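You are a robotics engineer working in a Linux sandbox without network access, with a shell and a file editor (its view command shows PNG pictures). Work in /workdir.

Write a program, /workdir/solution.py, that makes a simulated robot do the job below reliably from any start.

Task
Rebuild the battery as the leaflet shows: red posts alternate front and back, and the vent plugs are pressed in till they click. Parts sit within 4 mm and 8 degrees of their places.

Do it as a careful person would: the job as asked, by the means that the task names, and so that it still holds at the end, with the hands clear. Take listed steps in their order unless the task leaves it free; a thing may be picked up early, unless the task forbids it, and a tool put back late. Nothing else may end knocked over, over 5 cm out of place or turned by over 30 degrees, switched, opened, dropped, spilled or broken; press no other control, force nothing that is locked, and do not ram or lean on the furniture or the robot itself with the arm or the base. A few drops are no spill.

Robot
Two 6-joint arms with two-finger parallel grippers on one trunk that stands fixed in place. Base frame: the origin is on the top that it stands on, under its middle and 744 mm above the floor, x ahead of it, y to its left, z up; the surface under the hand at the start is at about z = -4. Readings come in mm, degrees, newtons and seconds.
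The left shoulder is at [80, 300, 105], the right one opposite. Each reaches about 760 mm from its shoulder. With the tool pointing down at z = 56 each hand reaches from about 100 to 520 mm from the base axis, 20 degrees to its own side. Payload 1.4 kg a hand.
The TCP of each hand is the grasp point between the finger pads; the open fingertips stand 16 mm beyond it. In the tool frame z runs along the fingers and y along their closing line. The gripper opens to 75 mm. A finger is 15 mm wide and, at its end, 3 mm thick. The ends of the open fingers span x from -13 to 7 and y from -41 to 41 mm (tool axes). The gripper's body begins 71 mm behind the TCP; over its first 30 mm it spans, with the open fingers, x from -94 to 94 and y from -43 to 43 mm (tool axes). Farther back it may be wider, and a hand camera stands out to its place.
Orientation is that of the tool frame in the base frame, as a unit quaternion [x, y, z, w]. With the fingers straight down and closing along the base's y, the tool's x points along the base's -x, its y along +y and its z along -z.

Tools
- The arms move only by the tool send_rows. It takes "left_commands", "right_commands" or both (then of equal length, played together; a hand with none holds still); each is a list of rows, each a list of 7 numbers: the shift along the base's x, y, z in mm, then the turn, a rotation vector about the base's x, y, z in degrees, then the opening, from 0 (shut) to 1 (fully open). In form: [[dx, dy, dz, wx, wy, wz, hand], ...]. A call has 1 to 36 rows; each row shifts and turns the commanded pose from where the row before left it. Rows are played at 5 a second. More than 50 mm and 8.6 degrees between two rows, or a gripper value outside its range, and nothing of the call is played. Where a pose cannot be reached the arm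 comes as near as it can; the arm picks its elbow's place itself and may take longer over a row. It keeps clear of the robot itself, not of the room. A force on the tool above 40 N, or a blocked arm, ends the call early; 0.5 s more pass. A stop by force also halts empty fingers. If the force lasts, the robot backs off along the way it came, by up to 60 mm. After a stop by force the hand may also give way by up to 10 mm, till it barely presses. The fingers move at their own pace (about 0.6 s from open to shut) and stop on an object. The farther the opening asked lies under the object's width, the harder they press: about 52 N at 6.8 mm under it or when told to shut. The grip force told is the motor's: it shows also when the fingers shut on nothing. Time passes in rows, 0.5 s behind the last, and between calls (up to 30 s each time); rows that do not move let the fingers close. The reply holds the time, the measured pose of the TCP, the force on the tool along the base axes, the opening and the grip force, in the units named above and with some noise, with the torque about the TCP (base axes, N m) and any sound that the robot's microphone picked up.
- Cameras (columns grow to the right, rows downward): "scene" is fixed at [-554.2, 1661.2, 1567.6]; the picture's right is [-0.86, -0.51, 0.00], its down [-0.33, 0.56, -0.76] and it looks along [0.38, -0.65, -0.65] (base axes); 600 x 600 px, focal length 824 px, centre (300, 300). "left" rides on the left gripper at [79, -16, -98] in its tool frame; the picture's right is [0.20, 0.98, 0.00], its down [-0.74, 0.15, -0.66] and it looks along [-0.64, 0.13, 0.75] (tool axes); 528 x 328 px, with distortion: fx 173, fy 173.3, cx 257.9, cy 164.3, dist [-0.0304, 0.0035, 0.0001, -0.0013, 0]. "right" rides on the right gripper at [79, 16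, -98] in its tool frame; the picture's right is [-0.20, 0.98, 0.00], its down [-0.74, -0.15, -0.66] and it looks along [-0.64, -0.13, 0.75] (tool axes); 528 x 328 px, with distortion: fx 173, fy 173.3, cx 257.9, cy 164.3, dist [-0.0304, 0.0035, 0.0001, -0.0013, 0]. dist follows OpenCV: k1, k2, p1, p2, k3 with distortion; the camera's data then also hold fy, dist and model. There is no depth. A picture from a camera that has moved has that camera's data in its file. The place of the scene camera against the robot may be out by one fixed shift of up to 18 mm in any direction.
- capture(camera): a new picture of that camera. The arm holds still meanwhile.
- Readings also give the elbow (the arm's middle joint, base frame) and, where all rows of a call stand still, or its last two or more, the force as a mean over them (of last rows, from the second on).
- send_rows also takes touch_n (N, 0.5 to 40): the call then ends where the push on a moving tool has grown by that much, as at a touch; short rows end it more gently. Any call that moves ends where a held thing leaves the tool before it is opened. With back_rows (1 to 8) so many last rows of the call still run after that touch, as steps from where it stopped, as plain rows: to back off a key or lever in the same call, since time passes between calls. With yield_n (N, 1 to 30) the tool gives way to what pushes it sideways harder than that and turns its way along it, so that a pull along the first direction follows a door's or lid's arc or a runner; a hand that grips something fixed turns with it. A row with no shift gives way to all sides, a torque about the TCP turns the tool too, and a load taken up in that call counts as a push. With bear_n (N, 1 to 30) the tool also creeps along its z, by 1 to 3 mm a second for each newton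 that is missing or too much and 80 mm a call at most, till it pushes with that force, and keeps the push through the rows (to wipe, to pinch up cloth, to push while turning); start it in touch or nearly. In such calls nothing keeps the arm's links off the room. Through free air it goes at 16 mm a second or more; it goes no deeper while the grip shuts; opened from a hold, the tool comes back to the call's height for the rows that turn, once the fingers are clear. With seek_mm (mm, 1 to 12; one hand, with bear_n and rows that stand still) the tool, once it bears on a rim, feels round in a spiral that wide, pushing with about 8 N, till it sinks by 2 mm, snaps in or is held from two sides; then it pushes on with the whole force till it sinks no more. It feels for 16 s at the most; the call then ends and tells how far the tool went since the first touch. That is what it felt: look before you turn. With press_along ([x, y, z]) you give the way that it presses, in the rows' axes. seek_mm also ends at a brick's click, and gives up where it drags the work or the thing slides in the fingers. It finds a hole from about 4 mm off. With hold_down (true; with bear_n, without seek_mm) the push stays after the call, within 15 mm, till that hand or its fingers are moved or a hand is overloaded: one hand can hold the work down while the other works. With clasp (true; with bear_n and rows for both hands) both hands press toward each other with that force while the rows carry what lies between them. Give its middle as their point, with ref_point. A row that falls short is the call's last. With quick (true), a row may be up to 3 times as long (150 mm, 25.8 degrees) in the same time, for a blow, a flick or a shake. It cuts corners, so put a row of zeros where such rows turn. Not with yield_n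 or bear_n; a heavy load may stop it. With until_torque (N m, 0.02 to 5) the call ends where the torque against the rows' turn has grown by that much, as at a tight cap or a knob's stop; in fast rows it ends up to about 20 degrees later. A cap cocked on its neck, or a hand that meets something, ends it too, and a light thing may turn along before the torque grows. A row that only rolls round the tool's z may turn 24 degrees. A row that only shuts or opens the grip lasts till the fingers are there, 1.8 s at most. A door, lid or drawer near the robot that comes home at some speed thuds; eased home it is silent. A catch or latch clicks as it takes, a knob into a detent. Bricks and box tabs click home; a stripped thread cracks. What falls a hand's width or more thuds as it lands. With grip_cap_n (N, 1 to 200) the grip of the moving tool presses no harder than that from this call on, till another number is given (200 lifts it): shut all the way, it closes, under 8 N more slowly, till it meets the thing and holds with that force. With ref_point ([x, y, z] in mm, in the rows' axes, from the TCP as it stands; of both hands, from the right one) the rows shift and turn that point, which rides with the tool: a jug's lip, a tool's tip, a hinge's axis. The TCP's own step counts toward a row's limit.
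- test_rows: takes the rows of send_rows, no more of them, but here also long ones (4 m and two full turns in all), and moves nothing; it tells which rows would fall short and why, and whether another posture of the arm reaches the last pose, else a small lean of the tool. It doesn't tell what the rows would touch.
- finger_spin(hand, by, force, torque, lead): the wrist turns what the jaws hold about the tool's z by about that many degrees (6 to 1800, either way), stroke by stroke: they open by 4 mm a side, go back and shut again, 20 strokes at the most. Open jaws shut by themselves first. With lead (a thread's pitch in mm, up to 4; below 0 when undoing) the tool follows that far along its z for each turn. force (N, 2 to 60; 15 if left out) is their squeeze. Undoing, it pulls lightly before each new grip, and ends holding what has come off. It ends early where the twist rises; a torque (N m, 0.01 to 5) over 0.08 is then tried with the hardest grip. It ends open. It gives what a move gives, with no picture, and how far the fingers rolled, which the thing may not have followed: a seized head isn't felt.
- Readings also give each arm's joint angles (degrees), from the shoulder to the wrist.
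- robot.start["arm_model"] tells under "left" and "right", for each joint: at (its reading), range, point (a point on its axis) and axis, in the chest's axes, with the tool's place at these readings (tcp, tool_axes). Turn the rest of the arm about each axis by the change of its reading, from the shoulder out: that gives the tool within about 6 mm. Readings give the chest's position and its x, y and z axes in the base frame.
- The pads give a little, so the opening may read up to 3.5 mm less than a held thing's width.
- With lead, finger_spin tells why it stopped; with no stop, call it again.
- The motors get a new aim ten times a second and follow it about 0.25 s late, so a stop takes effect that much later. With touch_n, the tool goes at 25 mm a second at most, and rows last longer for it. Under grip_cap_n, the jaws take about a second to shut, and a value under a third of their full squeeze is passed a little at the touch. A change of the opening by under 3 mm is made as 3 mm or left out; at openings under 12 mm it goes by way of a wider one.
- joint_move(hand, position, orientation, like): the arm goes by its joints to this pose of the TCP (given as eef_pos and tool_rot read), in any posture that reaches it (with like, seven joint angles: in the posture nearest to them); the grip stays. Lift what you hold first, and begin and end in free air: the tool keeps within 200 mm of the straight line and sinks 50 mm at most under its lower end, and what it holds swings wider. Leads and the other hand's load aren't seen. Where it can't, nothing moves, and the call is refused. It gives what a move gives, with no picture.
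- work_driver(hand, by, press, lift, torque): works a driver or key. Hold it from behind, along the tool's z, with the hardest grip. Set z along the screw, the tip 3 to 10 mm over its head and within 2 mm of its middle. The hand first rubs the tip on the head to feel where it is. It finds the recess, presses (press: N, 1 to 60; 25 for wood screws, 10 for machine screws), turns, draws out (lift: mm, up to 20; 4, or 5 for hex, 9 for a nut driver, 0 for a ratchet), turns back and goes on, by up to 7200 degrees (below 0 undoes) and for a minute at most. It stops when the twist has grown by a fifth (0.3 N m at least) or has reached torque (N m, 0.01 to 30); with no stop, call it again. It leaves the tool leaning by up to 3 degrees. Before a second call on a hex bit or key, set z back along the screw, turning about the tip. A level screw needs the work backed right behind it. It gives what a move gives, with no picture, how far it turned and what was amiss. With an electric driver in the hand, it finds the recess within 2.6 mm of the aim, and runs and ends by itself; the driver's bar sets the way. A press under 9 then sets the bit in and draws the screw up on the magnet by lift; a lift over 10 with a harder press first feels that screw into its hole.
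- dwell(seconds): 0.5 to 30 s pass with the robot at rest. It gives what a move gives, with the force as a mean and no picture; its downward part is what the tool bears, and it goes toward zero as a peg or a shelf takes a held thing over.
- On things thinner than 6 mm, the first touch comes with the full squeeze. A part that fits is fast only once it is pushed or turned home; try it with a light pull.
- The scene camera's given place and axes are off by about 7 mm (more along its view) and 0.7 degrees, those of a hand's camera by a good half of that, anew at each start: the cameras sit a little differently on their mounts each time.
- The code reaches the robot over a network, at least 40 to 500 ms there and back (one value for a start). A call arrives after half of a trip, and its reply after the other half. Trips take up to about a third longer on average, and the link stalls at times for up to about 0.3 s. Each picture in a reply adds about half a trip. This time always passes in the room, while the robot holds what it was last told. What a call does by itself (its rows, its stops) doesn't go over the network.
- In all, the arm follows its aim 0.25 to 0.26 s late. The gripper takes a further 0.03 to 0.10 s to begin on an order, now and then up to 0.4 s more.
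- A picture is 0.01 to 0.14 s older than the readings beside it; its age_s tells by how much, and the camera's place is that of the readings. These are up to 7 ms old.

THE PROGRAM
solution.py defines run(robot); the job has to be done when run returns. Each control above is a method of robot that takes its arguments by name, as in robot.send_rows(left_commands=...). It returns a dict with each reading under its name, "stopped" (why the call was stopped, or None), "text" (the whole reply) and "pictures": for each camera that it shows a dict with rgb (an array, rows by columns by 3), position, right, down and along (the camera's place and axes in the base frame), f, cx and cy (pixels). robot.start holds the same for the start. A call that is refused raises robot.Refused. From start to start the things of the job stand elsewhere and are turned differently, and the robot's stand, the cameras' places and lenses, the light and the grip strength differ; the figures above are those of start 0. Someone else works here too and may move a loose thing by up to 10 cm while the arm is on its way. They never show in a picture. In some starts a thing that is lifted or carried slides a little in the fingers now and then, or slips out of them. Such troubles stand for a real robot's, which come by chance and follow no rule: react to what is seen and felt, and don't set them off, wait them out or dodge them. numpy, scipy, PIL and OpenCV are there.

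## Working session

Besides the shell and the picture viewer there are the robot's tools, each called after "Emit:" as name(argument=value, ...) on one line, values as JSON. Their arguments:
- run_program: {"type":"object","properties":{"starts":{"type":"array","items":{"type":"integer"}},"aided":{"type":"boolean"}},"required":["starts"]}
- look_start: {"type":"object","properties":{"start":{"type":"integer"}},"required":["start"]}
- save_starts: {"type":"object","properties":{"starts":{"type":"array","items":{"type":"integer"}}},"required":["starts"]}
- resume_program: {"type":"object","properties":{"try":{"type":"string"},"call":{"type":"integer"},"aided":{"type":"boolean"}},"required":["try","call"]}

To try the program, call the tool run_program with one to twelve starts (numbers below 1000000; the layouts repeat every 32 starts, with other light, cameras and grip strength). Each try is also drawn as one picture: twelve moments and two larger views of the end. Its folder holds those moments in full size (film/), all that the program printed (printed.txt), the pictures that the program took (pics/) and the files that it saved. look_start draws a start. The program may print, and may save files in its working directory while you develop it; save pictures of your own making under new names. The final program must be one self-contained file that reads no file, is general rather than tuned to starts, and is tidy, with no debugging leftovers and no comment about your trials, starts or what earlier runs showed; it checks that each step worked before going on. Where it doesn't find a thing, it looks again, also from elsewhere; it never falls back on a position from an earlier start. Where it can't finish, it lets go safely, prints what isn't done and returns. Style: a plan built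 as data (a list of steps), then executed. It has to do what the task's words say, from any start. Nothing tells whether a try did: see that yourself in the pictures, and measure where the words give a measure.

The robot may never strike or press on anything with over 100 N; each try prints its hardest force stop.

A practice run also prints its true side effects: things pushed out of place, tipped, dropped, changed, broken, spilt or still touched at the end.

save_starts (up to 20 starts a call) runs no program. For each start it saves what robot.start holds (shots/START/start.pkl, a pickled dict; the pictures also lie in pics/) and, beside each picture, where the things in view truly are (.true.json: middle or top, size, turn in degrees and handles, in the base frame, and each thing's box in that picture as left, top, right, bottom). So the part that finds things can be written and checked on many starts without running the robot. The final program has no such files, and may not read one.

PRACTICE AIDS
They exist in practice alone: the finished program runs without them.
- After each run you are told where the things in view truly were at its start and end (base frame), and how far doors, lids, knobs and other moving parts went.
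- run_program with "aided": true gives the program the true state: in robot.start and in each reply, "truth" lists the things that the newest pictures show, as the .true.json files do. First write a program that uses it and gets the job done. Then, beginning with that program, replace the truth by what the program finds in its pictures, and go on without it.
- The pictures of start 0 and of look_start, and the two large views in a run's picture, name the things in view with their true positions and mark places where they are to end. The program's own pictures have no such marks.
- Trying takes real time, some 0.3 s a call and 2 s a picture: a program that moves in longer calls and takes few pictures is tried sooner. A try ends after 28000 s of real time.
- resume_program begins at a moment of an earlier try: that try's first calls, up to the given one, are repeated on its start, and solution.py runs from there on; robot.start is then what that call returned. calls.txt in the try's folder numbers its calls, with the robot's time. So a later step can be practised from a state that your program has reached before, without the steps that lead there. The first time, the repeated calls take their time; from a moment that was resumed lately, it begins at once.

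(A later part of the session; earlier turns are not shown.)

Emit:
run_program(starts=[1024,1026,1030,1032,1034,1035,1038,1043,1049,1053])

```text
start 1024: the program ran to its end; ended at 980 s after 521 calls; force stops 0; side effects: none; picture: runs/039_start1024/film.png
truly, at the start (base frame, mm): lead plate pack middle [338.0, 575.0, 48.0], turned 81.0 degrees; lead plate pack middle [449.0, 280.0, 48.0], turned -58.0 degrees; lead plate pack middle [607.0, 466.0, 48.0], turned 49.0 degrees; lead plate pack middle [385.0, 508.0, 56.0], turned -93.0 degrees; lead plate pack middle [381.0, 446.0, 56.0], turned -93.0 degrees; lead plate pack middle [132.0, 225.0, 48.0], turned -10.0 degrees; battery lid middle [429.0, -180.0, 15.0], turned 149.0 degrees; lead link middle [48.0, -129.0, -1.0], turned 38.0 degrees; lead link middle [399.0, 44.0, 5.0], turned 176.0 degrees; lead link middle [183.0, 166.0, -1.0], turned 138.0 degrees; lead link middle [414.0, 135.0, -1.0], turned 100.0 degrees; lead link middle [96.0, 16.0, -1.0], turned 57.0 degrees; plus terminal cover middle [164.0, 99.0, 5.0], turned -153.0 degrees; vent plug middle [306.0, 94.0, 4.0], turned -89.0 degrees; vent plug middle [317.0, -12.0, 12.0], turned 85.0 degrees; vent plug middle [314.0, -52.0, 12.0], turned 85.0 degrees
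truly, at the end (base frame, mm): lead plate pack middle [309.0, 252.0, 54.0], turned 86.0 degrees; lead plate pack middle [311.0, 281.0, 54.0], turned -95.0 degrees; lead plate pack middle [301.0, 166.0, 54.0], turned -95.0 degrees; lead plate pack middle [304.0, 194.0, 54.0], turned 85.0 degrees; lead plate pack middle [308.0, 223.0, 54.0], turned -95.0 degrees; lead plate pack middle [299.0, 137.0, 54.0], turned 85.0 degrees; battery lid middle [305.0, 209.0, 91.0], turned -95.0 degrees; lead link middle [331.0, 206.0, 99.0], turned 85.0 degrees; lead link middle [283.0, 239.0, 99.0], turned -95.0 degrees; lead link middle [278.0, 183.0, 99.0], turned -95.0 degrees; lead link middle [334.0, 265.0, 99.0], turned 85.0 degrees; lead link middle [325.0, 150.0, 99.0], turned 86.0 degrees; plus terminal cover middle [286.0, 283.0, 105.0], turned -67.0 degrees; vent plug middle [311.0, 282.0, 105.0], turned 108.0 degrees; vent plug middle [309.0, 253.0, 105.0], turned -11.0 degrees; vent plug middle [306.0, 224.0, 105.0], turned -55.0 degrees
The battery is rebuilt.

start 1026: the program ran to its end; ended at 1068 s after 483 calls; force stops 0; side effects: none; picture: runs/039_start1026/film.png
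truly, at the start (base frame, mm): lead plate pack middle [323.0, 201.0, 53.0], turned 170.0 degrees; lead plate pack middle [185.0, 228.0, 50.0], turned 106.0 degrees; lead plate pack middle [187.0, 6.0, 45.0], turned -137.0 degrees; lead plate pack middle [509.0, 249.0, 45.0], turned 67.0 degrees; lead plate pack middle [433.0, 32.0, 45.0], turned 79.0 degrees; lead plate pack middle [353.0, 52.0, 17.0], turned -115.0 degrees; battery lid middle [441.0, -412.0, 16.0], turned 84.0 degrees; lead link middle [144.0, -279.0, -4.0], turned -103.0 degrees; lead link middle [413.0, -41.0, -4.0], turned -162.0 degrees; lead link middle [182.0, -97.0, -4.0], turned 174.0 degrees; lead link middle [246.0, -372.0, 2.0], turned 116.0 degrees; lead link middle [172.0, -372.0, -4.0], turned -82.0 degrees; plus terminal cover middle [450.0, -230.0, 8.0], turned 36.0 degrees; vent plug middle [421.0, -89.0, 1.0], turned 90.0 degrees; vent plug middle [349.0, -294.0, 9.0], turned 92.0 degrees; vent plug middle [350.0, -334.0, 9.0], turned 92.0 degrees
truly, at the end (base frame, mm): lead plate pack middle [312.0, -61.0, 51.0], turned -88.0 degrees; lead plate pack middle [313.0, -118.0, 51.0], turned -88.0 degrees; lead plate pack middle [309.0, -4.0, 51.0], turned -88.0 degrees; lead plate pack middle [313.0, -91.0, 51.0], turned 92.0 degrees; lead plate pack middle [311.0, -32.0, 51.0], turned 92.0 degrees; lead plate pack middle [314.0, -149.0, 51.0], turned 92.0 degrees; battery lid middle [311.0, -76.0, 88.0], turned 92.0 degrees; lead link middle [338.0, -133.0, 96.0], turned 93.0 degrees; lead link middle [288.0, -106.0, 96.0], turned -88.0 degrees; lead link middle [334.0, -17.0, 96.0], turned 94.0 degrees; lead link middle [285.0, -48.0, 96.0], turned 92.0 degrees; lead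 link middle [337.0, -75.0, 96.0], turned -88.0 degrees; plus terminal cover middle [284.0, -6.0, 102.0], turned 138.0 degrees; vent plug middle [308.0, -4.0, 102.0], turned 2.0 degrees; vent plug middle [310.0, -33.0, 102.0], turned 3.0 degrees; vent plug middle [311.0, -62.0, 102.0], turned -177.0 degrees
The battery is rebuilt.

start 1030: the program ran to its end; ended at 1033 s after 572 calls; force stops 0; side effects: none; picture: runs/039_start1030/film.png
truly, at the start (base frame, mm): lead plate pack middle [511.0, 10.0, 22.0], turned -3.0 degrees; lead plate pack middle [350.0, 83.0, 57.0], turned 3.0 degrees; lead plate pack middle [198.0, -101.0, 49.0], turned -83.0 degrees; lead plate pack middle [430.0, -76.0, 49.0], turned -118.0 degrees; lead plate pack middle [161.0, -9.0, 49.0], turned 55.0 degrees; lead plate pack middle [128.0, 78.0, 49.0], turned -179.0 degrees; battery lid middle [531.0, -463.0, 10.0], turned -12.0 degrees; lead link middle [456.0, -344.0, 5.0], turned 51.0 degrees; lead link middle [445.0, -252.0, -1.0], turned -3.0 degrees; lead link middle [139.0, -444.0, -1.0], turned -168.0 degrees; lead link middle [152.0, -264.0, -1.0], turned -137.0 degrees; lead link middle [204.0, -460.0, -1.0], turned -45.0 degrees; plus terminal cover middle [437.0, -289.0, 5.0], turned 96.0 degrees; vent plug middle [342.0, -349.0, 12.0], turned 90.0 degrees; vent plug middle [342.0, -389.0, 12.0], turned 90.0 degrees; vent plug middle [343.0, -429.0, 12.0], turned 90.0 degrees
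truly, at the end (base frame, mm): lead plate pack middle [312.0, -243.0, 55.0], turned 90.0 degrees; lead plate pack middle [312.0, -213.0, 55.0], turned -89.0 degrees; lead plate pack middle [313.0, -97.0, 55.0], turned -90.0 degrees; lead plate pack middle [312.0, -155.0, 55.0], turned -90.0 degrees; lead plate pack middle [313.0, -126.0, 55.0], turned 90.0 degrees; lead plate pack middle [314.0, -183.0, 55.0], turned 90.0 degrees; battery lid middle [312.0, -170.0, 92.0], turned 90.0 degrees; lead link middle [286.0, -140.0, 99.0], turned -92.0 degrees; lead link middle [338.0, -112.0, 99.0], turned 91.0 degrees; lead link middle [287.0, -198.0, 99.0], turned -91.0 degrees; lead link middle [337.0, -228.0, 99.0], turned -90.0 degrees; lead link middle [338.0, -169.0, 99.0], turned 91.0 degrees; plus terminal cover middle [288.0, -96.0, 105.0], turned 168.0 degrees; vent plug middle [312.0, -97.0, 106.0], turned 0.0 degrees; vent plug middle [312.0, -126.0, 106.0], turned -68.0 degrees; vent plug middle [312.0, -155.0, 106.0], turned 0.0 degrees
plate pack of cell 6: the fingers don't get round it
The battery is rebuilt.

start 1032: the program ran to its end; ended at 1128 s after 617 calls; force stops 1, the hardest at 66 N; side effects: none; picture: runs/039_start1032/film.png
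truly, at the start (base frame, mm): lead plate pack middle [401.0, 22.0, 46.0], turned -39.0 degrees; lead plate pack middle [115.0, 38.0, 46.0], turned 114.0 degrees; lead plate pack middle [354.0, 121.0, 46.0], turned 170.0 degrees; lead plate pack middle [470.0, 395.0, 46.0], turned 121.0 degrees; lead plate pack middle [105.0, 148.0, 46.0], turned -87.0 degrees; lead plate pack middle [223.0, -95.0, 46.0], turned -11.0 degrees; battery lid middle [488.0, -244.0, 17.0], turned -75.0 degrees; lead link middle [161.0, -340.0, -3.0], turned -26.0 degrees; lead link middle [500.0, -382.0, 1.0], turned 91.0 degrees; lead link middle [475.0, -30.0, -3.0], turned 58.0 degrees; lead link middle [160.0, -190.0, -3.0], turned 96.0 degrees; lead link middle [346.0, -412.0, 3.0], turned 104.0 degrees; plus terminal cover middle [368.0, -290.0, 8.0], turned 95.0 degrees; vent plug middle [427.0, -99.0, 2.0], turned 2.0 degrees; vent plug middle [382.0, -210.0, 10.0], turned 105.0 degrees; vent plug middle [392.0, -248.0, 10.0], turned 105.0 degrees
truly, at the end (base frame, mm): lead plate pack middle [294.0, 10.0, 52.0], turned -76.0 degrees; lead plate pack middle [308.0, -46.0, 52.0], turned -76.0 degrees; lead plate pack middle [301.0, -18.0, 52.0], turned 104.0 degrees; lead plate pack middle [315.0, -75.0, 52.0], turned 104.0 degrees; lead plate pack middle [287.0, 37.0, 52.0], turned 104.0 degrees; battery lid middle [297.0, -5.0, 89.0], turned -76.0 degrees; lead link middle [336.0, -55.0, 97.0], turned -76.0 degrees; lead link middle [321.0, 2.0, 97.0], turned 106.0 degrees; lead link middle [279.0, -38.0, 97.0], turned 105.0 degrees; lead link middle [308.0, 58.0, 97.0], turned 103.0 degrees; lead link middle [265.0, 17.0, 97.0], turned 105.0 degrees; plus terminal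 cover middle [257.0, 61.0, 102.0], turned -169.0 degrees; vent plug middle [280.0, 65.0, 103.0], turned -142.0 degrees; vent plug middle [287.0, 37.0, 103.0], turned 50.0 degrees; vent plug middle [294.0, 9.0, 103.0], turned -152.0 degrees; vent plug middle [301.0, -19.0, 103.0], turned 28.0 degrees
plate pack of cell 4: stopped in row 5 (left hand): the held thing left the tool
plate pack of cell 4: stopped in row 3 (left hand): the held thing left the tool
link of cells 4 and 5: stopped in row 1 (right hand): the force on the tool passed its limit at 66 N (the readings are from after the stop)
plus terminal cover: it is not where it was
The battery is rebuilt.

start 1034: the program ran to its end; ended at 1096 s after 576 calls; force stops 0; side effects: none; picture: runs/039_start1034/film.png
truly, at the start (base frame, mm): lead plate pack middle [510.0, 354.0, 46.0], turned 105.0 degrees; lead plate pack middle [309.0, 600.0, 46.0], turned -13.0 degrees; lead plate pack middle [174.0, 387.0, 46.0], turned 78.0 degrees; lead plate pack middle [261.0, 349.0, 46.0], turned -1.0 degrees; lead plate pack middle [375.0, 397.0, 46.0], turned 93.0 degrees; lead plate pack middle [471.0, 237.0, 46.0], turned 38.0 degrees; battery lid middle [430.0, -34.0, 17.0], turned -101.0 degrees; lead link middle [159.0, 194.0, -4.0], turned 95.0 degrees; lead link middle [139.0, 24.0, -4.0], turned -112.0 degrees; lead link middle [219.0, 228.0, -4.0], turned 75.0 degrees; lead link middle [411.0, 119.0, 0.0], turned -99.0 degrees; lead link middle [147.0, -73.0, -4.0], turned -39.0 degrees; plus terminal cover middle [601.0, -61.0, 2.0], turned -43.0 degrees; vent plug middle [369.0, 143.0, 1.0], turned 115.0 degrees; vent plug middle [349.0, 43.0, 9.0], turned 79.0 degrees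; vent plug middle [342.0, 3.0, 9.0], turned 79.0 degrees
truly, at the end (base frame, mm): lead plate pack middle [352.0, 221.0, 52.0], turned -100.0 degrees; lead plate pack middle [364.0, 278.0, 52.0], turned -100.0 degrees; lead plate pack middle [349.0, 192.0, 52.0], turned 79.0 degrees; lead plate pack middle [373.0, 335.0, 52.0], turned -100.0 degrees; lead plate pack middle [369.0, 307.0, 52.0], turned 80.0 degrees; lead plate pack middle [359.0, 250.0, 52.0], turned 80.0 degrees; battery lid middle [361.0, 264.0, 89.0], turned -101.0 degrees; lead link middle [386.0, 259.0, 96.0], turned -100.0 degrees; lead link middle [330.0, 240.0, 96.0], turned -100.0 degrees; lead link middle [395.0, 317.0, 96.0], turned 79.0 degrees; lead link middle [341.0, 297.0, 96.0], turned -100.0 degrees; lead link middle [375.0, 202.0, 96.0], turned 80.0 degrees; plus terminal cover middle [348.0, 340.0, 102.0], turned -143.0 degrees; vent plug middle [374.0, 335.0, 102.0], turned -31.0 degrees; vent plug middle [368.0, 307.0, 102.0], turned 69.0 degrees; vent plug middle [363.0, 278.0, 102.0], turned 159.0 degrees
link of cells 3 and 4: it is not where it was
The battery is rebuilt.

start 1035: the program ran to its end; ended at 1397 s after 743 calls; force stops 0; side effects: none; picture: runs/039_start1035/film.png
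truly, at the start (base frame, mm): lead plate pack middle [421.0, 557.0, 53.0], turned -102.0 degrees; lead plate pack middle [514.0, 333.0, 45.0], turned 96.0 degrees; lead plate pack middle [509.0, 273.0, 45.0], turned -107.0 degrees; lead plate pack middle [687.0, 451.0, 45.0], turned 124.0 degrees; lead plate pack middle [558.0, 629.0, 19.0], turned 78.0 degrees; lead plate pack middle [185.0, 437.0, 45.0], turned 126.0 degrees; battery lid middle [456.0, -155.0, 14.0], turned -52.0 degrees; lead link middle [454.0, 139.0, -4.0], turned -84.0 degrees; lead link middle [157.0, -18.0, -4.0], turned 8.0 degrees; lead link middle [521.0, 155.0, -4.0], turned 132.0 degrees; lead link middle [86.0, -22.0, -4.0], turned -129.0 degrees; lead link middle [274.0, -52.0, 2.0], turned 143.0 degrees; plus terminal cover middle [171.0, -98.0, 2.0], turned -168.0 degrees; vent plug middle [374.0, 113.0, 1.0], turned -139.0 degrees; vent plug middle [352.0, 12.0, 9.0], turned 78.0 degrees; vent plug middle [343.0, -27.0, 9.0], turned 78.0 degrees
truly, at the end (base frame, mm): lead plate pack middle [375.0, 245.0, 51.0], turned -103.0 degrees; lead plate pack middle [380.0, 275.0, 51.0], turned 78.0 degrees; lead plate pack middle [386.0, 304.0, 51.0], turned -102.0 degrees; lead plate pack middle [362.0, 190.0, 51.0], turned -102.0 degrees; lead plate pack middle [355.0, 162.0, 51.0], turned 78.0 degrees; lead plate pack middle [366.0, 217.0, 51.0], turned 78.0 degrees; battery lid middle [370.0, 232.0, 88.0], turned -102.0 degrees; lead link middle [340.0, 210.0, 96.0], turned -100.0 degrees; lead link middle [395.0, 226.0, 96.0], turned 77.0 degrees; lead link middle [406.0, 284.0, 96.0], turned 78.0 degrees; lead link middle [383.0, 171.0, 96.0], turned 77.0 degrees; lead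 link middle [352.0, 266.0, 96.0], turned -102.0 degrees; plus terminal cover middle [360.0, 308.0, 102.0], turned -88.0 degrees; vent plug middle [386.0, 303.0, 102.0], turned 51.0 degrees; vent plug middle [380.0, 275.0, 102.0], turned -25.0 degrees; vent plug middle [373.0, 246.0, 102.0], turned -70.0 degrees
plate pack of cell 6: the fingers don't get round it
plate pack of cell 6: the fingers don't get round it
plate pack of cell 6: stopped in row 5 (left hand): the held thing left the tool
link of cells 2 and 3: stopped in row 5 (left hand): the held thing left the tool
link of cells 2 and 3: stopped in row 5 (left hand): the held thing left the tool
The battery is rebuilt.

start 1038: the program ran to its end; ended at 1166 s after 507 calls; force stops 0; side effects: none; picture: runs/039_start1038/film.png
truly, at the start (base frame, mm): lead plate pack middle [369.0, 538.0, 50.0], turned 90.0 degrees; lead plate pack middle [412.0, 450.0, 50.0], turned 94.0 degrees; lead plate pack middle [98.0, 39.0, 50.0], turned -126.0 degrees; lead plate pack middle [250.0, 293.0, 58.0], turned -165.0 degrees; lead plate pack middle [-7.0, 173.0, 50.0], turned 130.0 degrees; lead plate pack middle [385.0, 127.0, 50.0], turned 140.0 degrees; battery lid middle [448.0, -116.0, 21.0], turned -75.0 degrees; lead link middle [112.0, -45.0, 0.0], turned 110.0 degrees; lead link middle [192.0, -24.0, 0.0], turned -171.0 degrees; lead link middle [88.0, -127.0, 0.0], turned 3.0 degrees; plus terminal cover middle [529.0, -64.0, 6.0], turned -100.0 degrees; vent plug middle [342.0, -83.0, 13.0], turned 105.0 degrees; vent plug middle [352.0, -121.0, 13.0], turned 105.0 degrees; vent plug middle [363.0, -160.0, 13.0], turned 105.0 degrees; vent plug middle [373.0, -199.0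, 13.0], turned 105.0 degrees; vent plug middle [383.0, -237.0, 13.0], turned 105.0 degrees
truly, at the end (base frame, mm): lead plate pack middle [259.0, 109.0, 56.0], turned 105.0 degrees; lead plate pack middle [276.0, 51.0, 56.0], turned 105.0 degrees; lead plate pack middle [253.0, 136.0, 56.0], turned -75.0 degrees; lead plate pack middle [237.0, 191.0, 56.0], turned -75.0 degrees; lead plate pack middle [267.0, 80.0, 56.0], turned -75.0 degrees; lead plate pack middle [244.0, 163.0, 56.0], turned 105.0 degrees; battery lid middle [255.0, 122.0, 93.0], turned -75.0 degrees; lead link middle [224.0, 144.0, 100.0], turned -74.0 degrees; lead link middle [264.0, 184.0, 100.0], turned -75.0 degrees; lead link middle [239.0, 88.0, 100.0], turned -75.0 degrees; lead link middle [296.0, 73.0, 100.0], turned 105.0 degrees; lead link middle [280.0, 129.0, 100.0], turned 105.0 degrees; plus terminal cover middle [213.0, 186.0, 106.0], turned -64.0 degrees; vent plug middle [237.0, 192.0, 107.0], turned 94.0 degrees; vent plug middle [244.0, 164.0, 107.0], turned 97.0 degrees; vent plug middle [252.0, 136.0, 107.0], turned 120.0 degrees
The battery is rebuilt.

start 1043: the program ran to its end; ended at 1119 s after 657 calls; force stops 0; side effects: none; picture: runs/039_start1043/film.png
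truly, at the start (base frame, mm): lead plate pack middle [457.0, 748.0, 16.0], turned -104.0 degrees; lead plate pack middle [252.0, 529.0, 48.0], turned 94.0 degrees; lead plate pack middle [677.0, 624.0, 48.0], turned 108.0 degrees; lead plate pack middle [485.0, 465.0, 48.0], turned -123.0 degrees; lead plate pack middle [568.0, 493.0, 56.0], turned 163.0 degrees; lead plate pack middle [530.0, 309.0, 48.0], turned 166.0 degrees; battery lid middle [450.0, 124.0, 18.0], turned 84.0 degrees; lead link middle [234.0, 343.0, -2.0], turned -95.0 degrees; lead link middle [164.0, 4.0, -2.0], turned -89.0 degrees; lead link middle [120.0, 235.0, -2.0], turned -16.0 degrees; plus terminal cover middle [285.0, 364.0, 4.0], turned 167.0 degrees; vent plug middle [361.0, 159.0, 11.0], turned 76.0 degrees; vent plug middle [352.0, 121.0, 11.0], turned 76.0 degrees; vent plug middle [342.0, 82.0, 11.0], turned 76.0 degrees; vent plug middle [332.0, 43.0, 11.0], turned 76.0 degrees; vent plug middle [322.0, 4.0, 11.0], turned 76.0 degrees
truly, at the end (base frame, mm): lead plate pack middle [356.0, 271.0, 54.0], turned 76.0 degrees; lead plate pack middle [378.0, 355.0, 54.0], turned -104.0 degrees; lead plate pack middle [363.0, 298.0, 54.0], turned -104.0 degrees; lead plate pack middle [392.0, 410.0, 54.0], turned -104.0 degrees; lead plate pack middle [372.0, 326.0, 54.0], turned 76.0 degrees; lead plate pack middle [385.0, 382.0, 54.0], turned 76.0 degrees; battery lid middle [374.0, 340.0, 91.0], turned 76.0 degrees; lead link middle [413.0, 391.0, 98.0], turned 76.0 degrees; lead link middle [399.0, 334.0, 98.0], turned 77.0 degrees; lead link middle [384.0, 278.0, 98.0], turned 76.0 degrees; lead link middle [343.0, 318.0, 98.0], turned -108.0 degrees; lead link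 middle [357.0, 375.0, 98.0], turned 76.0 degrees; plus terminal cover middle [368.0, 416.0, 104.0], turned -145.0 degrees; vent plug middle [392.0, 411.0, 104.0], turned -72.0 degrees; vent plug middle [385.0, 382.0, 104.0], turned 62.0 degrees; vent plug middle [378.0, 354.0, 104.0], turned 152.0 degrees
The battery is rebuilt.

start 1049: the program ran to its end; ended at 1653 s after 726 calls; force stops 0; side effects: none; picture: runs/039_start1049/film.png
truly, at the start (base frame, mm): lead plate pack middle [155.0, 117.0, 14.0], turned 6.0 degrees; lead plate pack middle [419.0, -27.0, 54.0], turned -86.0 degrees; lead plate pack middle [525.0, 124.0, 54.0], turned 9.0 degrees; lead plate pack middle [275.0, 233.0, 21.0], turned 96.0 degrees; lead plate pack middle [398.0, -100.0, 54.0], turned -139.0 degrees; lead plate pack middle [109.0, -89.0, 54.0], turned -26.0 degrees; battery lid middle [466.0, -441.0, 25.0], turned -84.0 degrees; lead link middle [325.0, -437.0, 10.0], turned -54.0 degrees; lead link middle [224.0, -282.0, 4.0], turned 161.0 degrees; lead link middle [157.0, -523.0, 4.0], turned 168.0 degrees; lead link middle [413.0, -307.0, 7.0], turned -1.0 degrees; lead link middle [117.0, -388.0, 4.0], turned 116.0 degrees; plus terminal cover middle [519.0, -605.0, 10.0], turned -95.0 degrees; vent plug middle [398.0, -347.0, 14.0], turned -90.0 degrees; vent plug middle [366.0, -391.0, 17.0], turned 96.0 degrees; vent plug middle [371.0, -431.0, 17.0], turned 96.0 degrees
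truly, at the end (base frame, mm): lead plate pack middle [319.0, -217.0, 60.0], turned -85.0 degrees; lead plate pack middle [309.0, -132.0, 60.0], turned 96.0 degrees; lead plate pack middle [316.0, -188.0, 60.0], turned 96.0 degrees; lead plate pack middle [320.0, -246.0, 60.0], turned 96.0 degrees; lead plate pack middle [307.0, -102.0, 60.0], turned -84.0 degrees; lead plate pack middle [312.0, -161.0, 60.0], turned -84.0 degrees; battery lid middle [314.0, -175.0, 97.0], turned -85.0 degrees; lead link middle [333.0, -115.0, 104.0], turned -86.0 degrees; lead link middle [338.0, -172.0, 104.0], turned -82.0 degrees; lead link middle [285.0, -148.0, 104.0], turned -84.0 degrees; lead link middle [292.0, -204.0, 104.0], turned 96.0 degrees; lead link middle [344.0, -230.0, 104.0], turned 92.0 degrees; plus terminal cover middle [282.0, -104.0, 110.0], turned -49.0 degrees; vent plug middle [320.0, -247.0, 111.0], turned -73.0 degrees; vent plug middle [307.0, -103.0, 111.0], turned 12.0 degrees; vent plug middle [310.0, -132.0, 111.0], turned -168.0 degrees
plate pack of cell 5: it is not where it was
plate pack of cell 5: the arm fell short
plate pack of cell 6: stopped in row 6 (left hand): the held thing left the tool
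plate pack of cell 6: stopped in row 5 (right hand): the held thing left the tool
plate pack of cell 6: stopped in row 3 (right hand): the held thing left the tool
The battery is rebuilt.

start 1053: the program ran to its end; ended at 1330 s after 723 calls; force stops 0; side effects: none; picture: runs/039_start1053/film.png
truly, at the start (base frame, mm): lead plate pack middle [423.0, 684.0, 51.0], turned -102.0 degrees; lead plate pack middle [301.0, 459.0, 31.0], turned 120.0 degrees; lead plate pack middle [-10.0, 551.0, 47.0], turned -61.0 degrees; lead plate pack middle [380.0, 418.0, 47.0], turned -71.0 degrees; lead plate pack middle [138.0, 746.0, 18.0], turned 96.0 degrees; lead plate pack middle [381.0, 492.0, 51.0], turned 149.0 degrees; battery lid middle [404.0, 65.0, 18.0], turned -84.0 degrees; lead link middle [149.0, 168.0, -3.0], turned 124.0 degrees; lead link middle [412.0, 316.0, -3.0], turned -76.0 degrees; lead link middle [104.0, -7.0, -3.0], turned 160.0 degrees; plus terminal cover middle [396.0, 242.0, 3.0], turned 123.0 degrees; vent plug middle [313.0, 35.0, 10.0], turned 96.0 degrees; vent plug middle [317.0, -4.0, 10.0], turned 96.0 degrees; vent plug middle [321.0, -44.0, 10.0], turned 96.0 degrees; blue plug middle [439.0, -308.0, -2.0], turned -84.0 degrees; blue plug middle [435.0, -267.0, -2.0], turned -84.0 degrees
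truly, at the end (base frame, mm): lead plate pack middle [253.0, 316.0, 52.0], turned 96.0 degrees; lead plate pack middle [258.0, 287.0, 52.0], turned -83.0 degrees; lead plate pack middle [251.0, 344.0, 52.0], turned -84.0 degrees; lead plate pack middle [244.0, 402.0, 52.0], turned -84.0 degrees; lead plate pack middle [260.0, 257.0, 52.0], turned 96.0 degrees; lead plate pack middle [248.0, 374.0, 52.0], turned 96.0 degrees; battery lid middle [252.0, 329.0, 90.0], turned -84.0 degrees; lead link middle [224.0, 356.0, 97.0], turned -84.0 degrees; lead link middle [271.0, 390.0, 97.0], turned 96.0 degrees; lead link middle [283.0, 275.0, 97.0], turned -83.0 degrees; lead link middle [277.0, 333.0, 97.0], turned -83.0 degrees; lead link middle [230.0, 298.0, 97.0], turned 96.0 degrees; plus terminal cover middle [219.0, 398.0, 103.0], turned 39.0 degrees; vent plug middle [244.0, 401.0, 103.0], turned 102.0 degrees; vent plug middle [248.0, 373.0, 103.0], turned 36.0 degrees; vent plug middle [251.0, 344.0, 103.0], turned 35.0 degrees
plate pack of cell 5: it is not where it was
plate pack of cell 6: the fingers don't get round it
The battery is rebuilt.
```

```bash
cd /workdir; ls runs | tail -12; ls runs/039_start1032; cat runs/039_start1032/printed.txt; grep -n -i "force\|stop" runs/039_start1032/calls.txt | head -30; cmp solution.py dev/old/final1.py && echo same
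```

```text
038_start50
038_start54
039_start1024
039_start1026
039_start1030
039_start1032
039_start1034
039_start1035
039_start1038
039_start1043
039_start1049
039_start1053
calls.txt
film
film.png
pics
printed.txt
solution.py
plate pack of cell 4: stopped in row 5 (left hand): the held thing left the tool
plate pack of cell 4: stopped in row 3 (left hand): the held thing left the tool
link of cells 4 and 5: stopped in row 1 (right hand): the force on the tool passed its limit at 66 N (the readings are from after the stop)
plus terminal cover: it is not where it was
The battery is rebuilt.
same
```

```bash
cd /workdir; head -5 runs/039_start1032/calls.txt; wc -l runs/039_start1032/calls.txt; ls runs/039_start1032/pics | wc -l; ls runs/039_start1032/pics | head; ls runs/039_start1032/film; ls dev/src; wc -l dev/src/*
```

```text
1 1.6 s send_rows
2 4.6 s send_rows
3 4.7 s capture
4 4.9 s capture
5 6.6 s send_rows
617 runs/039_start1032/calls.txt
354
000_left.json
000_left.png
000_right.json
000_right.png
000_scene.json
000_scene.png
003_left.json
003_left.png
004_right.json
004_right.png
00_0s.png
01_38s.png
02_61s.png
03_139s.png
04_203s.png
05_253s.png
06_362s.png
07_457s.png
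08_634s.png
09_871s.png
10_968s.png
11_1128s.png
a_geometry.py
b_camera.py
c_shapes.py
d_arm.py
e_fit.py
f_scene.py
g_world.py
h_plan.py
i_steps.py
j_bench.py
k_job.py
   179 dev/src/a_geometry.py
   268 dev/src/b_camera.py
   228 dev/src/c_shapes.py
   258 dev/src/d_arm.py
   150 dev/src/e_fit.py
   317 dev/src/f_scene.py
    57 dev/src/g_world.py
   367 dev/src/h_plan.py
    27 dev/src/i_steps.py
   157 dev/src/j_bench.py
   339 dev/src/k_job.py
  2347 total
```

View /workdir/runs/039_start1032/film.png

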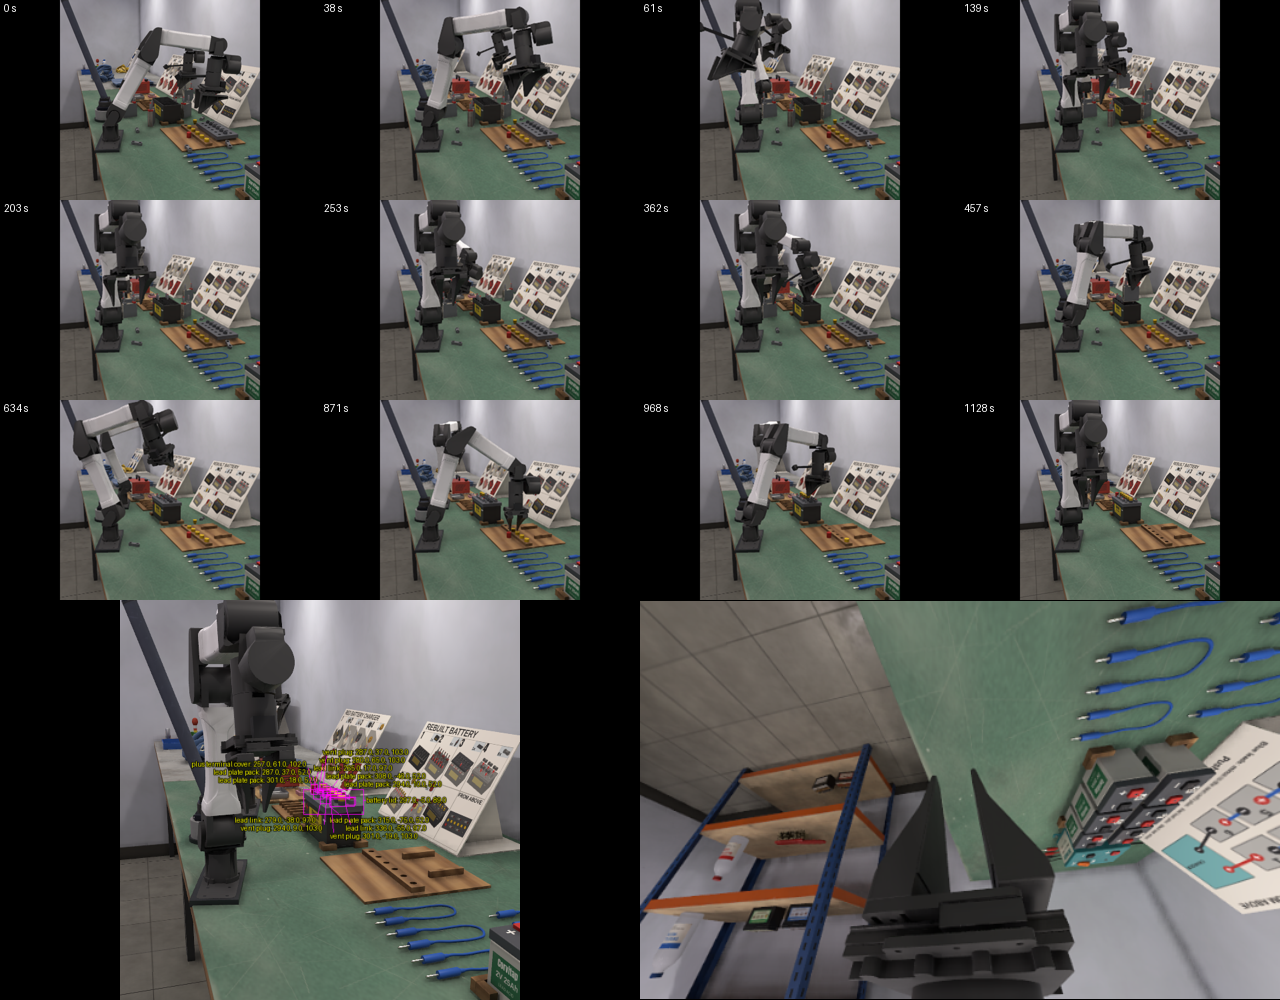

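```bash
cd /workdir; cat dev/src/k_job.py
```

```text
# --------------------------------------------------------------------------------------------------
# Handling the parts
# --------------------------------------------------------------------------------------------------

ATTEMPTS, SURVEYS = 30, 3
MASSES = {PACK: 0.5, LID: 0.1}
PUSHES = {PLUG: 36.0, COVER: 24.0}
TAPS = {PACK: 5, LID: 6, LINK: 6, PLUG: 12, COVER: 8}
HELD_SCORES = {PACK: 0.47, LID: 0.47, LINK: 0.45, PLUG: 0.54, COVER: 0.52}


def inspect(bench, arm, thing):
    """The thing as a close look shows it, with a low score if it isn't there."""
    views, others, lean = [bench.look(arm)], bench.others(thing), 1.0 + 40.0 / thing.shape.radius
    seen = search(thing, views, [3.0, 3.0, 0.8, lean, lean, 4.0], others, starts=4)
    seen.score *= min(1.0, 0.3 + colour_match(seen, views, others))
    seen = at_rest(seen, views, others)
    trace(' look', seen.score, difference(seen.pose, thing.pose), miss(seen)); snap('look', views[0], [seen])  #DEV
    return seen


def approach(bench, move):
    """Goes over the part and corrects its pose; tells whether the move still suits it."""
    arm, thing = move.arm, move.thing
    bench.park(but=arm)
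    arm.opening, arm.bias = move.grip.opening, np.zeros(6)
    above = lifted(thing.pose @ move.grip.tool, LIFT)
    outlook = viewpoint(bench.world, arm, thing, above)
    bench.travel(arm, arm.near(outlook))
    seen = inspect(bench, arm, thing)
    if seen.score < SURE:
        raise Mishap("it is not where it was")
    moved = norm(apply(settled(seen), thing.shape.skin[:, :3]) - apply(thing.pose, thing.shape.skin[:, :3])).max()
    thing.pose = settled(seen)
    bench.replanning = moved > (14.0 if bench.replanning else 6.0)
    if not bench.replanning and outlook is not above:
        bench.travel(arm, arm.near(lifted(thing.pose @ move.grip.tool, LIFT)))
    return not bench.replanning


def grasp(move):
    arm, tool = move.arm, move.thing.pose @ move.grip.tool
    arm.settle(shift(*20.0 * unit(UP - tool[2, 1] * tool[:3, 1])) @ tool, min(1.5, 0.2 * (move.grip.opening - move.grip.width)))
    if norm(arm.miss[:3] * [1, 1, 0.6]) > 6.0:
        raise Mishap("the hand is held up above it")
    arm.creep(tool, 6.0)
    trace(' at grasp', -arm.miss)  #DEV
    for gain, tolerance in ((0.7, 1.5), (0.4, 3.0)):
        if tolerance < norm(arm.miss[:3]) < 13.0:
            arm.learn(gain)
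            arm.creep(tool, 6.0)
            trace(' at grasp', -arm.miss)  #DEV
    if norm(difference(arm.tool, tool)[:3]) > 4.5:
        raise Mishap("the fingers don't get round it")
    arm.grip(0.0)
    trace(' width', arm.width, -arm.miss, arm.robot.last[arm.hand + '_grip_force'])  #DEV
    if not -4.0 < arm.width - move.grip.width < 2.5:
        raise Mishap("the fingers did not close on it")
    arm.held, arm.clicked = inv(arm.tool) @ tool @ inv(move.grip.final), False


def let_go(arm, spare, rise):
    arm.load = 0.0
    if spare:
        arm.grip(arm.width + spare)
    arm.bias = np.zeros(6)
    arm.play(arm.line(lifted(arm.target, rise), 12.0))


def swung_poses(move):
    """How a pack may sit in the fingers that hold its posts: turned between them, and round a single post."""
    pivot, held = shift(z=5.0), move.arm.held
    hanging = max(fan(150, 5), key=lambda swing: move.arm.tool[2, :3] @ turn(1, swing) @ held[:3, 2])
    turns = [(swing, spin) for swing in {*fan(36, 12), *(hanging + fan(12, 12))} for spin in fan(60 * (move.grip.width < 20.0), 20)]
    return [pivot @ pose(turn(1, swing) @ from_rotvec(spin * held[:3, 2])) @ inv(pivot) @ held
            for swing, spin in sorted(turns, key=norm)]


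def measure_held(bench, move, doubt):
    """Takes a picture and corrects how the part sits in the fingers; returns the picture."""
    arm, thing = move.arm, move.thing
    view = bench.look(arm)
    tool, unmasked = arm.tool_at(view.joints), copy(view)
    unmasked.clear, others = np.ones_like(view.clear), [Thing(gripper_shape(arm.width), tool), *bench.others(thing)]
    spread = np.kron(np.eye(2), tool[:3, :3]) @ np.diag([1.5, 1.5, 1.5, 1.5, 6.0 if move.grip.by_posts else 2.5, 2.5])
    seen = search(Thing(thing.shape, tool @ arm.held), [unmasked], doubt * spread, others)
    for held in swung_poses(move) if move.grip.by_posts else [arm.held]:
        if seen.score < HELD_SCORES[thing.shape] + 0.02 + 0.08 * move.grip.by_posts:
            again = search(Thing(thing.shape, tool @ held), [unmasked], 2.5 * spread, others, starts=8 - 7 * move.grip.by_posts)
            seen = max(seen, again, key=lambda each: each.score)
    trace(' held', seen.score, difference(inv(tool) @ seen.pose, arm.held), miss(seen), arm.width); snap('held', unmasked, [seen])  #DEV
    if seen.score < HELD_SCORES[thing.shape]:
        raise Mishap("it doesn't sit right in the fingers")
    arm.held, thing.pose = inv(tool) @ seen.pose, seen.pose
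    return view


def sighted_goal(bench, view, move):
    """The move's goal, corrected by where this view shows the battery."""
    base = [thing for thing in bench.fixed if thing.shape in (CASE, LID)][-1]
    spread = [2.5, 2.5, 1.5, 0.5, 0.5, 1.0] if base.shape is LID else [2.0, 2.0, 0.3, 0.2, 0.2, 0.6]
    seen = fit(base, [view], spread, bench.others(base))
    trace(' base', seen.score, difference(seen.pose, base.pose))  #DEV
    return pose(turn(2, difference(seen.pose, base.pose)[5]) @ move.goal[:3, :3], (seen.pose @ inv(base.pose) @ move.goal)[:3, 3])


def lower(move, tool):
    """Lowers the held part into its seat and pushes it home; tells whether it went in.
    A plug that can't be pushed hard enough in this grip is left standing in its hole."""
    arm, shape, entry = move.arm, move.thing.shape, move.entry
    arm.settle(lifted(tool, entry + 6.0), 0.8)
    for height in [entry - 10.0] * (entry > 20.0) + [release_height(shape, inv(arm.held), entry) - 1.0]:
        arm.creep(lifted(tool, height), 3.0 if height > entry - 30.0 else 8.0)
        trace(' lowered', height, difference(arm.tool @ arm.held, lifted(tool, height) @ arm.held))  #DEV
        if (arm.tool @ arm.held - arm.target @ arm.held)[2, 3] > min(0.5 * entry, 6.0) + 4.0 * (shape is COVER):
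            return False
    force = arm.press(PUSHES[shape]) if shape in PUSHES and not arm.clicked else 0.0
    return arm.clicked or force < 30.0


def likeliest_offset(caught, spacing, sight):
    """Where a seat most likely is, from where it was sighted, given the offsets at which the part caught
    on its rim. The camera errs most along its line of sight."""
    grid = np.mgrid[-4:4.1:0.25, -4:4.1:0.25].reshape(2, -1).T
    odds = np.exp(0.18 * (grid @ sight[:2] * norm(sight[:2])) ** 2 - 0.25 * norm(grid) ** 2)
    for offset in caught:
        odds *= 1.0 - 0.8 * np.exp(-0.6 * norm(grid - offset / spacing) ** 2)
    return spacing * grid[np.argmax(odds)]


def insert(bench, move):
    """Takes the held part to its seat and sets it in, aiming anew where it catches. The height at which
    a small part catches also tells by how much the camera misjudged its distance."""
    arm, shape, entry = move.arm, move.thing.shape, move.entry
    bench.travel(arm, arm.near(lifted(move.goal @ inv(arm.held), entry + 18.0)), move)
    goal, caught, misjudged = move.goal, [], np.zeros(2)
    for _ in range(TAPS[shape]):
        arm.settle(lifted(goal @ inv(arm.held), entry + 10.0), 2.5)
        view = measure_held(bench, move, 0.4 if caught else 0.8)
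        goal, sight = sighted_goal(bench, view, move), unit(move.thing.place - view.pose[:3, 3])
        aim = likeliest_offset(caught, 1.1 + 0.02 * entry, sight) - misjudged
        if lower(move, shift(*aim) @ goal @ inv(arm.held)):
            move.thing.pose = move.goal
            return
        reached = (arm.tool @ arm.held - goal)[:3, 3]
        if shape is PLUG and reached[2] > 3.0 and sight[2] < -0.4:
            misjudged = np.clip(entry - 1.0 - reached[2], -2.0, 3.5) * sight[:2] / min(sight[2], -0.55)
        caught.append((aim + reached[:2]) / 2 + misjudged)
        trace(' caught', aim, reached, misjudged)  #DEV
    raise Mishap("it doesn't go in")


def in_seat(thing, seat):
    steps = difference(thing.pose, seat @ SYMMETRIES[thing.shape])
    turned = norm(steps[:, 3:5]) + np.abs(steps[:, 5]) * (thing.shape not in (PLUG, COVER))
    return norm(steps[0, :2]) < 3.2 and -6.0 < steps[0, 2] < 2.8 and turned.min() < 8.0


def check_seat(bench, move):
    """Looks at the part that was just set in, and notes where it truly is; a tight one needs time to sink."""
    thing = move.thing
    for _ in range(3):
        view = bench.look(move.arm)
        goal = sighted_goal(bench, view, move)
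        seen = search(Thing(thing.shape, goal), [view], [1.2, 1.2, 3.0, 2.0, 2.0, 2.0], bench.others(thing), starts=4)
        trace(' after', seen.score, difference(seen.pose, goal), miss(thing), move.arm.clicked); snap('after', view, [seen])  #DEV
        thing.pose = move.goal @ inv(goal) @ seen.pose
        if seen.score > SURE and in_seat(thing, move.goal):
            return
        move.arm.play([move.arm.aim] * 12)
    if seen.score < SURE:
        bench.forget(thing)
        raise Mishap("it is not where it was put")


def put_down(bench, move, goal):
    """Sets the held part on the bench, and lets the bench take its weight."""
    arm = move.arm
    for _ in range(3):
        goal = resting_place(bench.world, move, goal, 6.0) if move.grip.by_posts else goal
        tool = goal @ inv(arm.held)
        above = lifted(tool, max(25.0, (DROOP + 15.0) * move.grip.by_posts - tool[2, 3]))
        bench.travel(arm, arm.near(above), move)
        arm.settle(above, 5.0)
        with suppress(Mishap):
            measure_held(bench, move, 1.0)
        if norm(difference(above @ arm.held, goal)[3:]) < 8.0 + 0.1 * tilt_to_go(move.thing.shape, goal):
            break
    arm.play(arm.line(lifted(goal @ inv(arm.held), 15.0), 12.0))
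    for arm.load in sorted({arm.load, 0.3 * arm.load}, reverse=True):
        arm.creep(lifted(goal @ inv(arm.held), -1.0), 4.0)
    trace(' put down', -arm.miss, miss(Thing(move.thing.shape, goal)))  #DEV
    move.thing.pose = goal
    if arm.miss[2] < -8.0:
        arm.creep(lifted(arm.tool, -2.0), 12.0)
        bench.unclear = move.thing.place


def check_rest(bench, move):
    """Looks how a part that was let go aslant or on its side has come to rest."""
    seen = inspect(bench, move.arm, move.thing)
    if seen.score < CERTAIN:
        bench.forget(move.thing)
        bench.unclear = move.thing.place
    else:
        move.thing.pose = settled(seen)


def carry(bench, move):
    """Takes the part to its goal and lets it go there."""
    arm, thing = move.arm, move.thing
    grasp(move)
    arm.load, move.origin = MASSES.get(thing.shape, 0.0), move.goal if move.grip.by_posts else thing.pose
    path = arm.line(lifted(arm.target, LIFT), 10.0)
    arm.play(np.vstack([path, path[-1]]))
    if arm.load:
        measure_held(bench, move, 1.0)
    if move.entry:
        insert(bench, move)
    else:
        put_down(bench, move, move.goal)
    move.origin = None
    let_go(arm, 6.0 if move.entry else move.grip.opening - arm.width, max(LIFT, move.entry - 30.0))
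    if move.entry and not arm.clicked:
        check_seat(bench, move)
    elif not move.entry and thing.shape is not PACK and tilt_to_go(thing.shape, move.goal) > 1.0:
        check_rest(bench, move)


def push_home(move):
    """Presses in a plug that stands in its hole."""
    grasp(move)
    move.arm.press(PUSHES[PLUG])
    if not move.arm.clicked:
        raise Mishap("it doesn't click")
    move.thing.pose = move.goal
    let_go(move.arm, 6.0, LIFT)


def make_move(bench, move):
    thing = move.thing
    in_hole = norm(difference(thing.pose, move.goal)[:3] * [1, 1, 0.4]) < 3.0 and tilt_to_go(thing.shape, thing.pose) < 10.0
    if thing.shape is PLUG and move.entry and in_hole and len(thing.failures) < 3:
        push_home(move)
    else:
        carry(bench, move)


def recover(bench):
    """After a mishap: puts back what the hand still carries, unless it has clicked home, and withdraws the hand."""
    move = bench.unfinished
    if move:
        arm, origin, move.origin = move.arm, move.origin, None
        arm.regain_command()
        if arm.clicked and move.thing.shape is PLUG and move.entry:
            move.thing.pose = move.goal
        elif arm.holding and origin is not None:
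            arm.play(arm.line(lifted(arm.target, 25.0), 12.0))
            put_down(bench, move, resting_place(bench.world, move, origin, -6.0))
            bench.unclear = move.thing.place
        else:
            bench.unclear = arm.tool[:3, 3]
            if norm(bench.unclear[:2] - move.thing.place[:2]) > 100.0 and origin is not None:
                bench.forget(move.thing)
        let_go(arm, 8.0 * arm.holding, LIFT)
        bench.unfinished = None


def advance(bench, step, surveys):
    """Makes one move toward the step's end; tells whether there was one to make."""
    seat = bench.case.pose @ step.seat
    bench.expected = Thing(step.shape, seat)
    parts = [thing for thing in bench.loose(step.shape) if len(thing.failures) < 4 + 2 * surveys and (surveys or thing.score > CERTAIN)]
    parts.sort(key=lambda thing: (len(thing.failures), norm(thing.place - seat[:3, 3])))
    move = parts and next_move(bench.world, bench.arms, parts, seat, step.entry)
    if move:
        bench.unfinished, tool = move, move.thing.pose @ move.grip.tool
        trace('==', step.name, move.arm.hand, move.thing.place, 'w%d' % move.grip.width, 'tilt %d>%d' % (angle_between(tool[:3, 2], -UP), angle_between((move.goal @ move.grip.final)[:3, 2], -UP)), move.cost, 'SEAT' if move.entry else 'posts' if move.grip.by_posts else 'relay', 'part %d>%d' % (angle_between(move.thing.pose[:3, 2], UP), angle_between(move.goal[:3, 2], UP)))  #DEV
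        move.thing.failures.append((move.arm.hand, tool, move.grip.opening))
        if approach(bench, move):
            make_move(bench, move)
        move.thing.failures.pop()
        bench.unfinished = None
    return bool(move)


def seated_part(bench, step):
    """The part that sits in the step's seat as it should, if any."""
    if bench.fixed and (not step.clicks or any(arm.clicked for arm in bench.arms)):
        return next((thing for thing in bench.loose(step.shape) if in_seat(thing, bench.case.pose @ step.seat)), None)
    return None


def carry_out(bench, step):
    """Works at one step of the plan; tells whether its part is in its seat in the end."""
    surveys = 0
    for arm in bench.arms:
        arm.clicked = False
    for _ in range(ATTEMPTS):
        try:
            recover(bench)
            if bench.unclear is not None:
                bench.look_around(bench.unclear)
                bench.unclear = None
            part = seated_part(bench, step)
            if part:
                part.pose = bench.case.pose @ step.seat
                bench.fixed.append(part)
                return True
            if not (bench.fixed and advance(bench, step, surveys)):
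                surveys += 1
                if surveys > SURVEYS:
                    break
                bench.survey()
        except (Mishap, bench.robot.Refused, np.linalg.LinAlgError) as mishap:
            print(f"{step.name}: {mishap}")
            trace('MISHAP', mishap)  #DEV
    return False


def withdraw(bench):
    """Empties the hands and takes them clear of the work."""
    for _ in range(3):
        with suppress(Mishap, bench.robot.Refused):
            recover(bench)
            if bench.world:
                bench.park()
            return


def run(robot):
    bench, plan = Bench(robot), build_plan()
    while plan and carry_out(bench, plan[0]):
        trace('DONE', plan[0].name); dump(bench)  #DEV
        plan.pop(0)
    withdraw(bench)
    print("Not done: " + ", ".join(step.name for step in plan) if plan else "The battery is rebuilt.")
```

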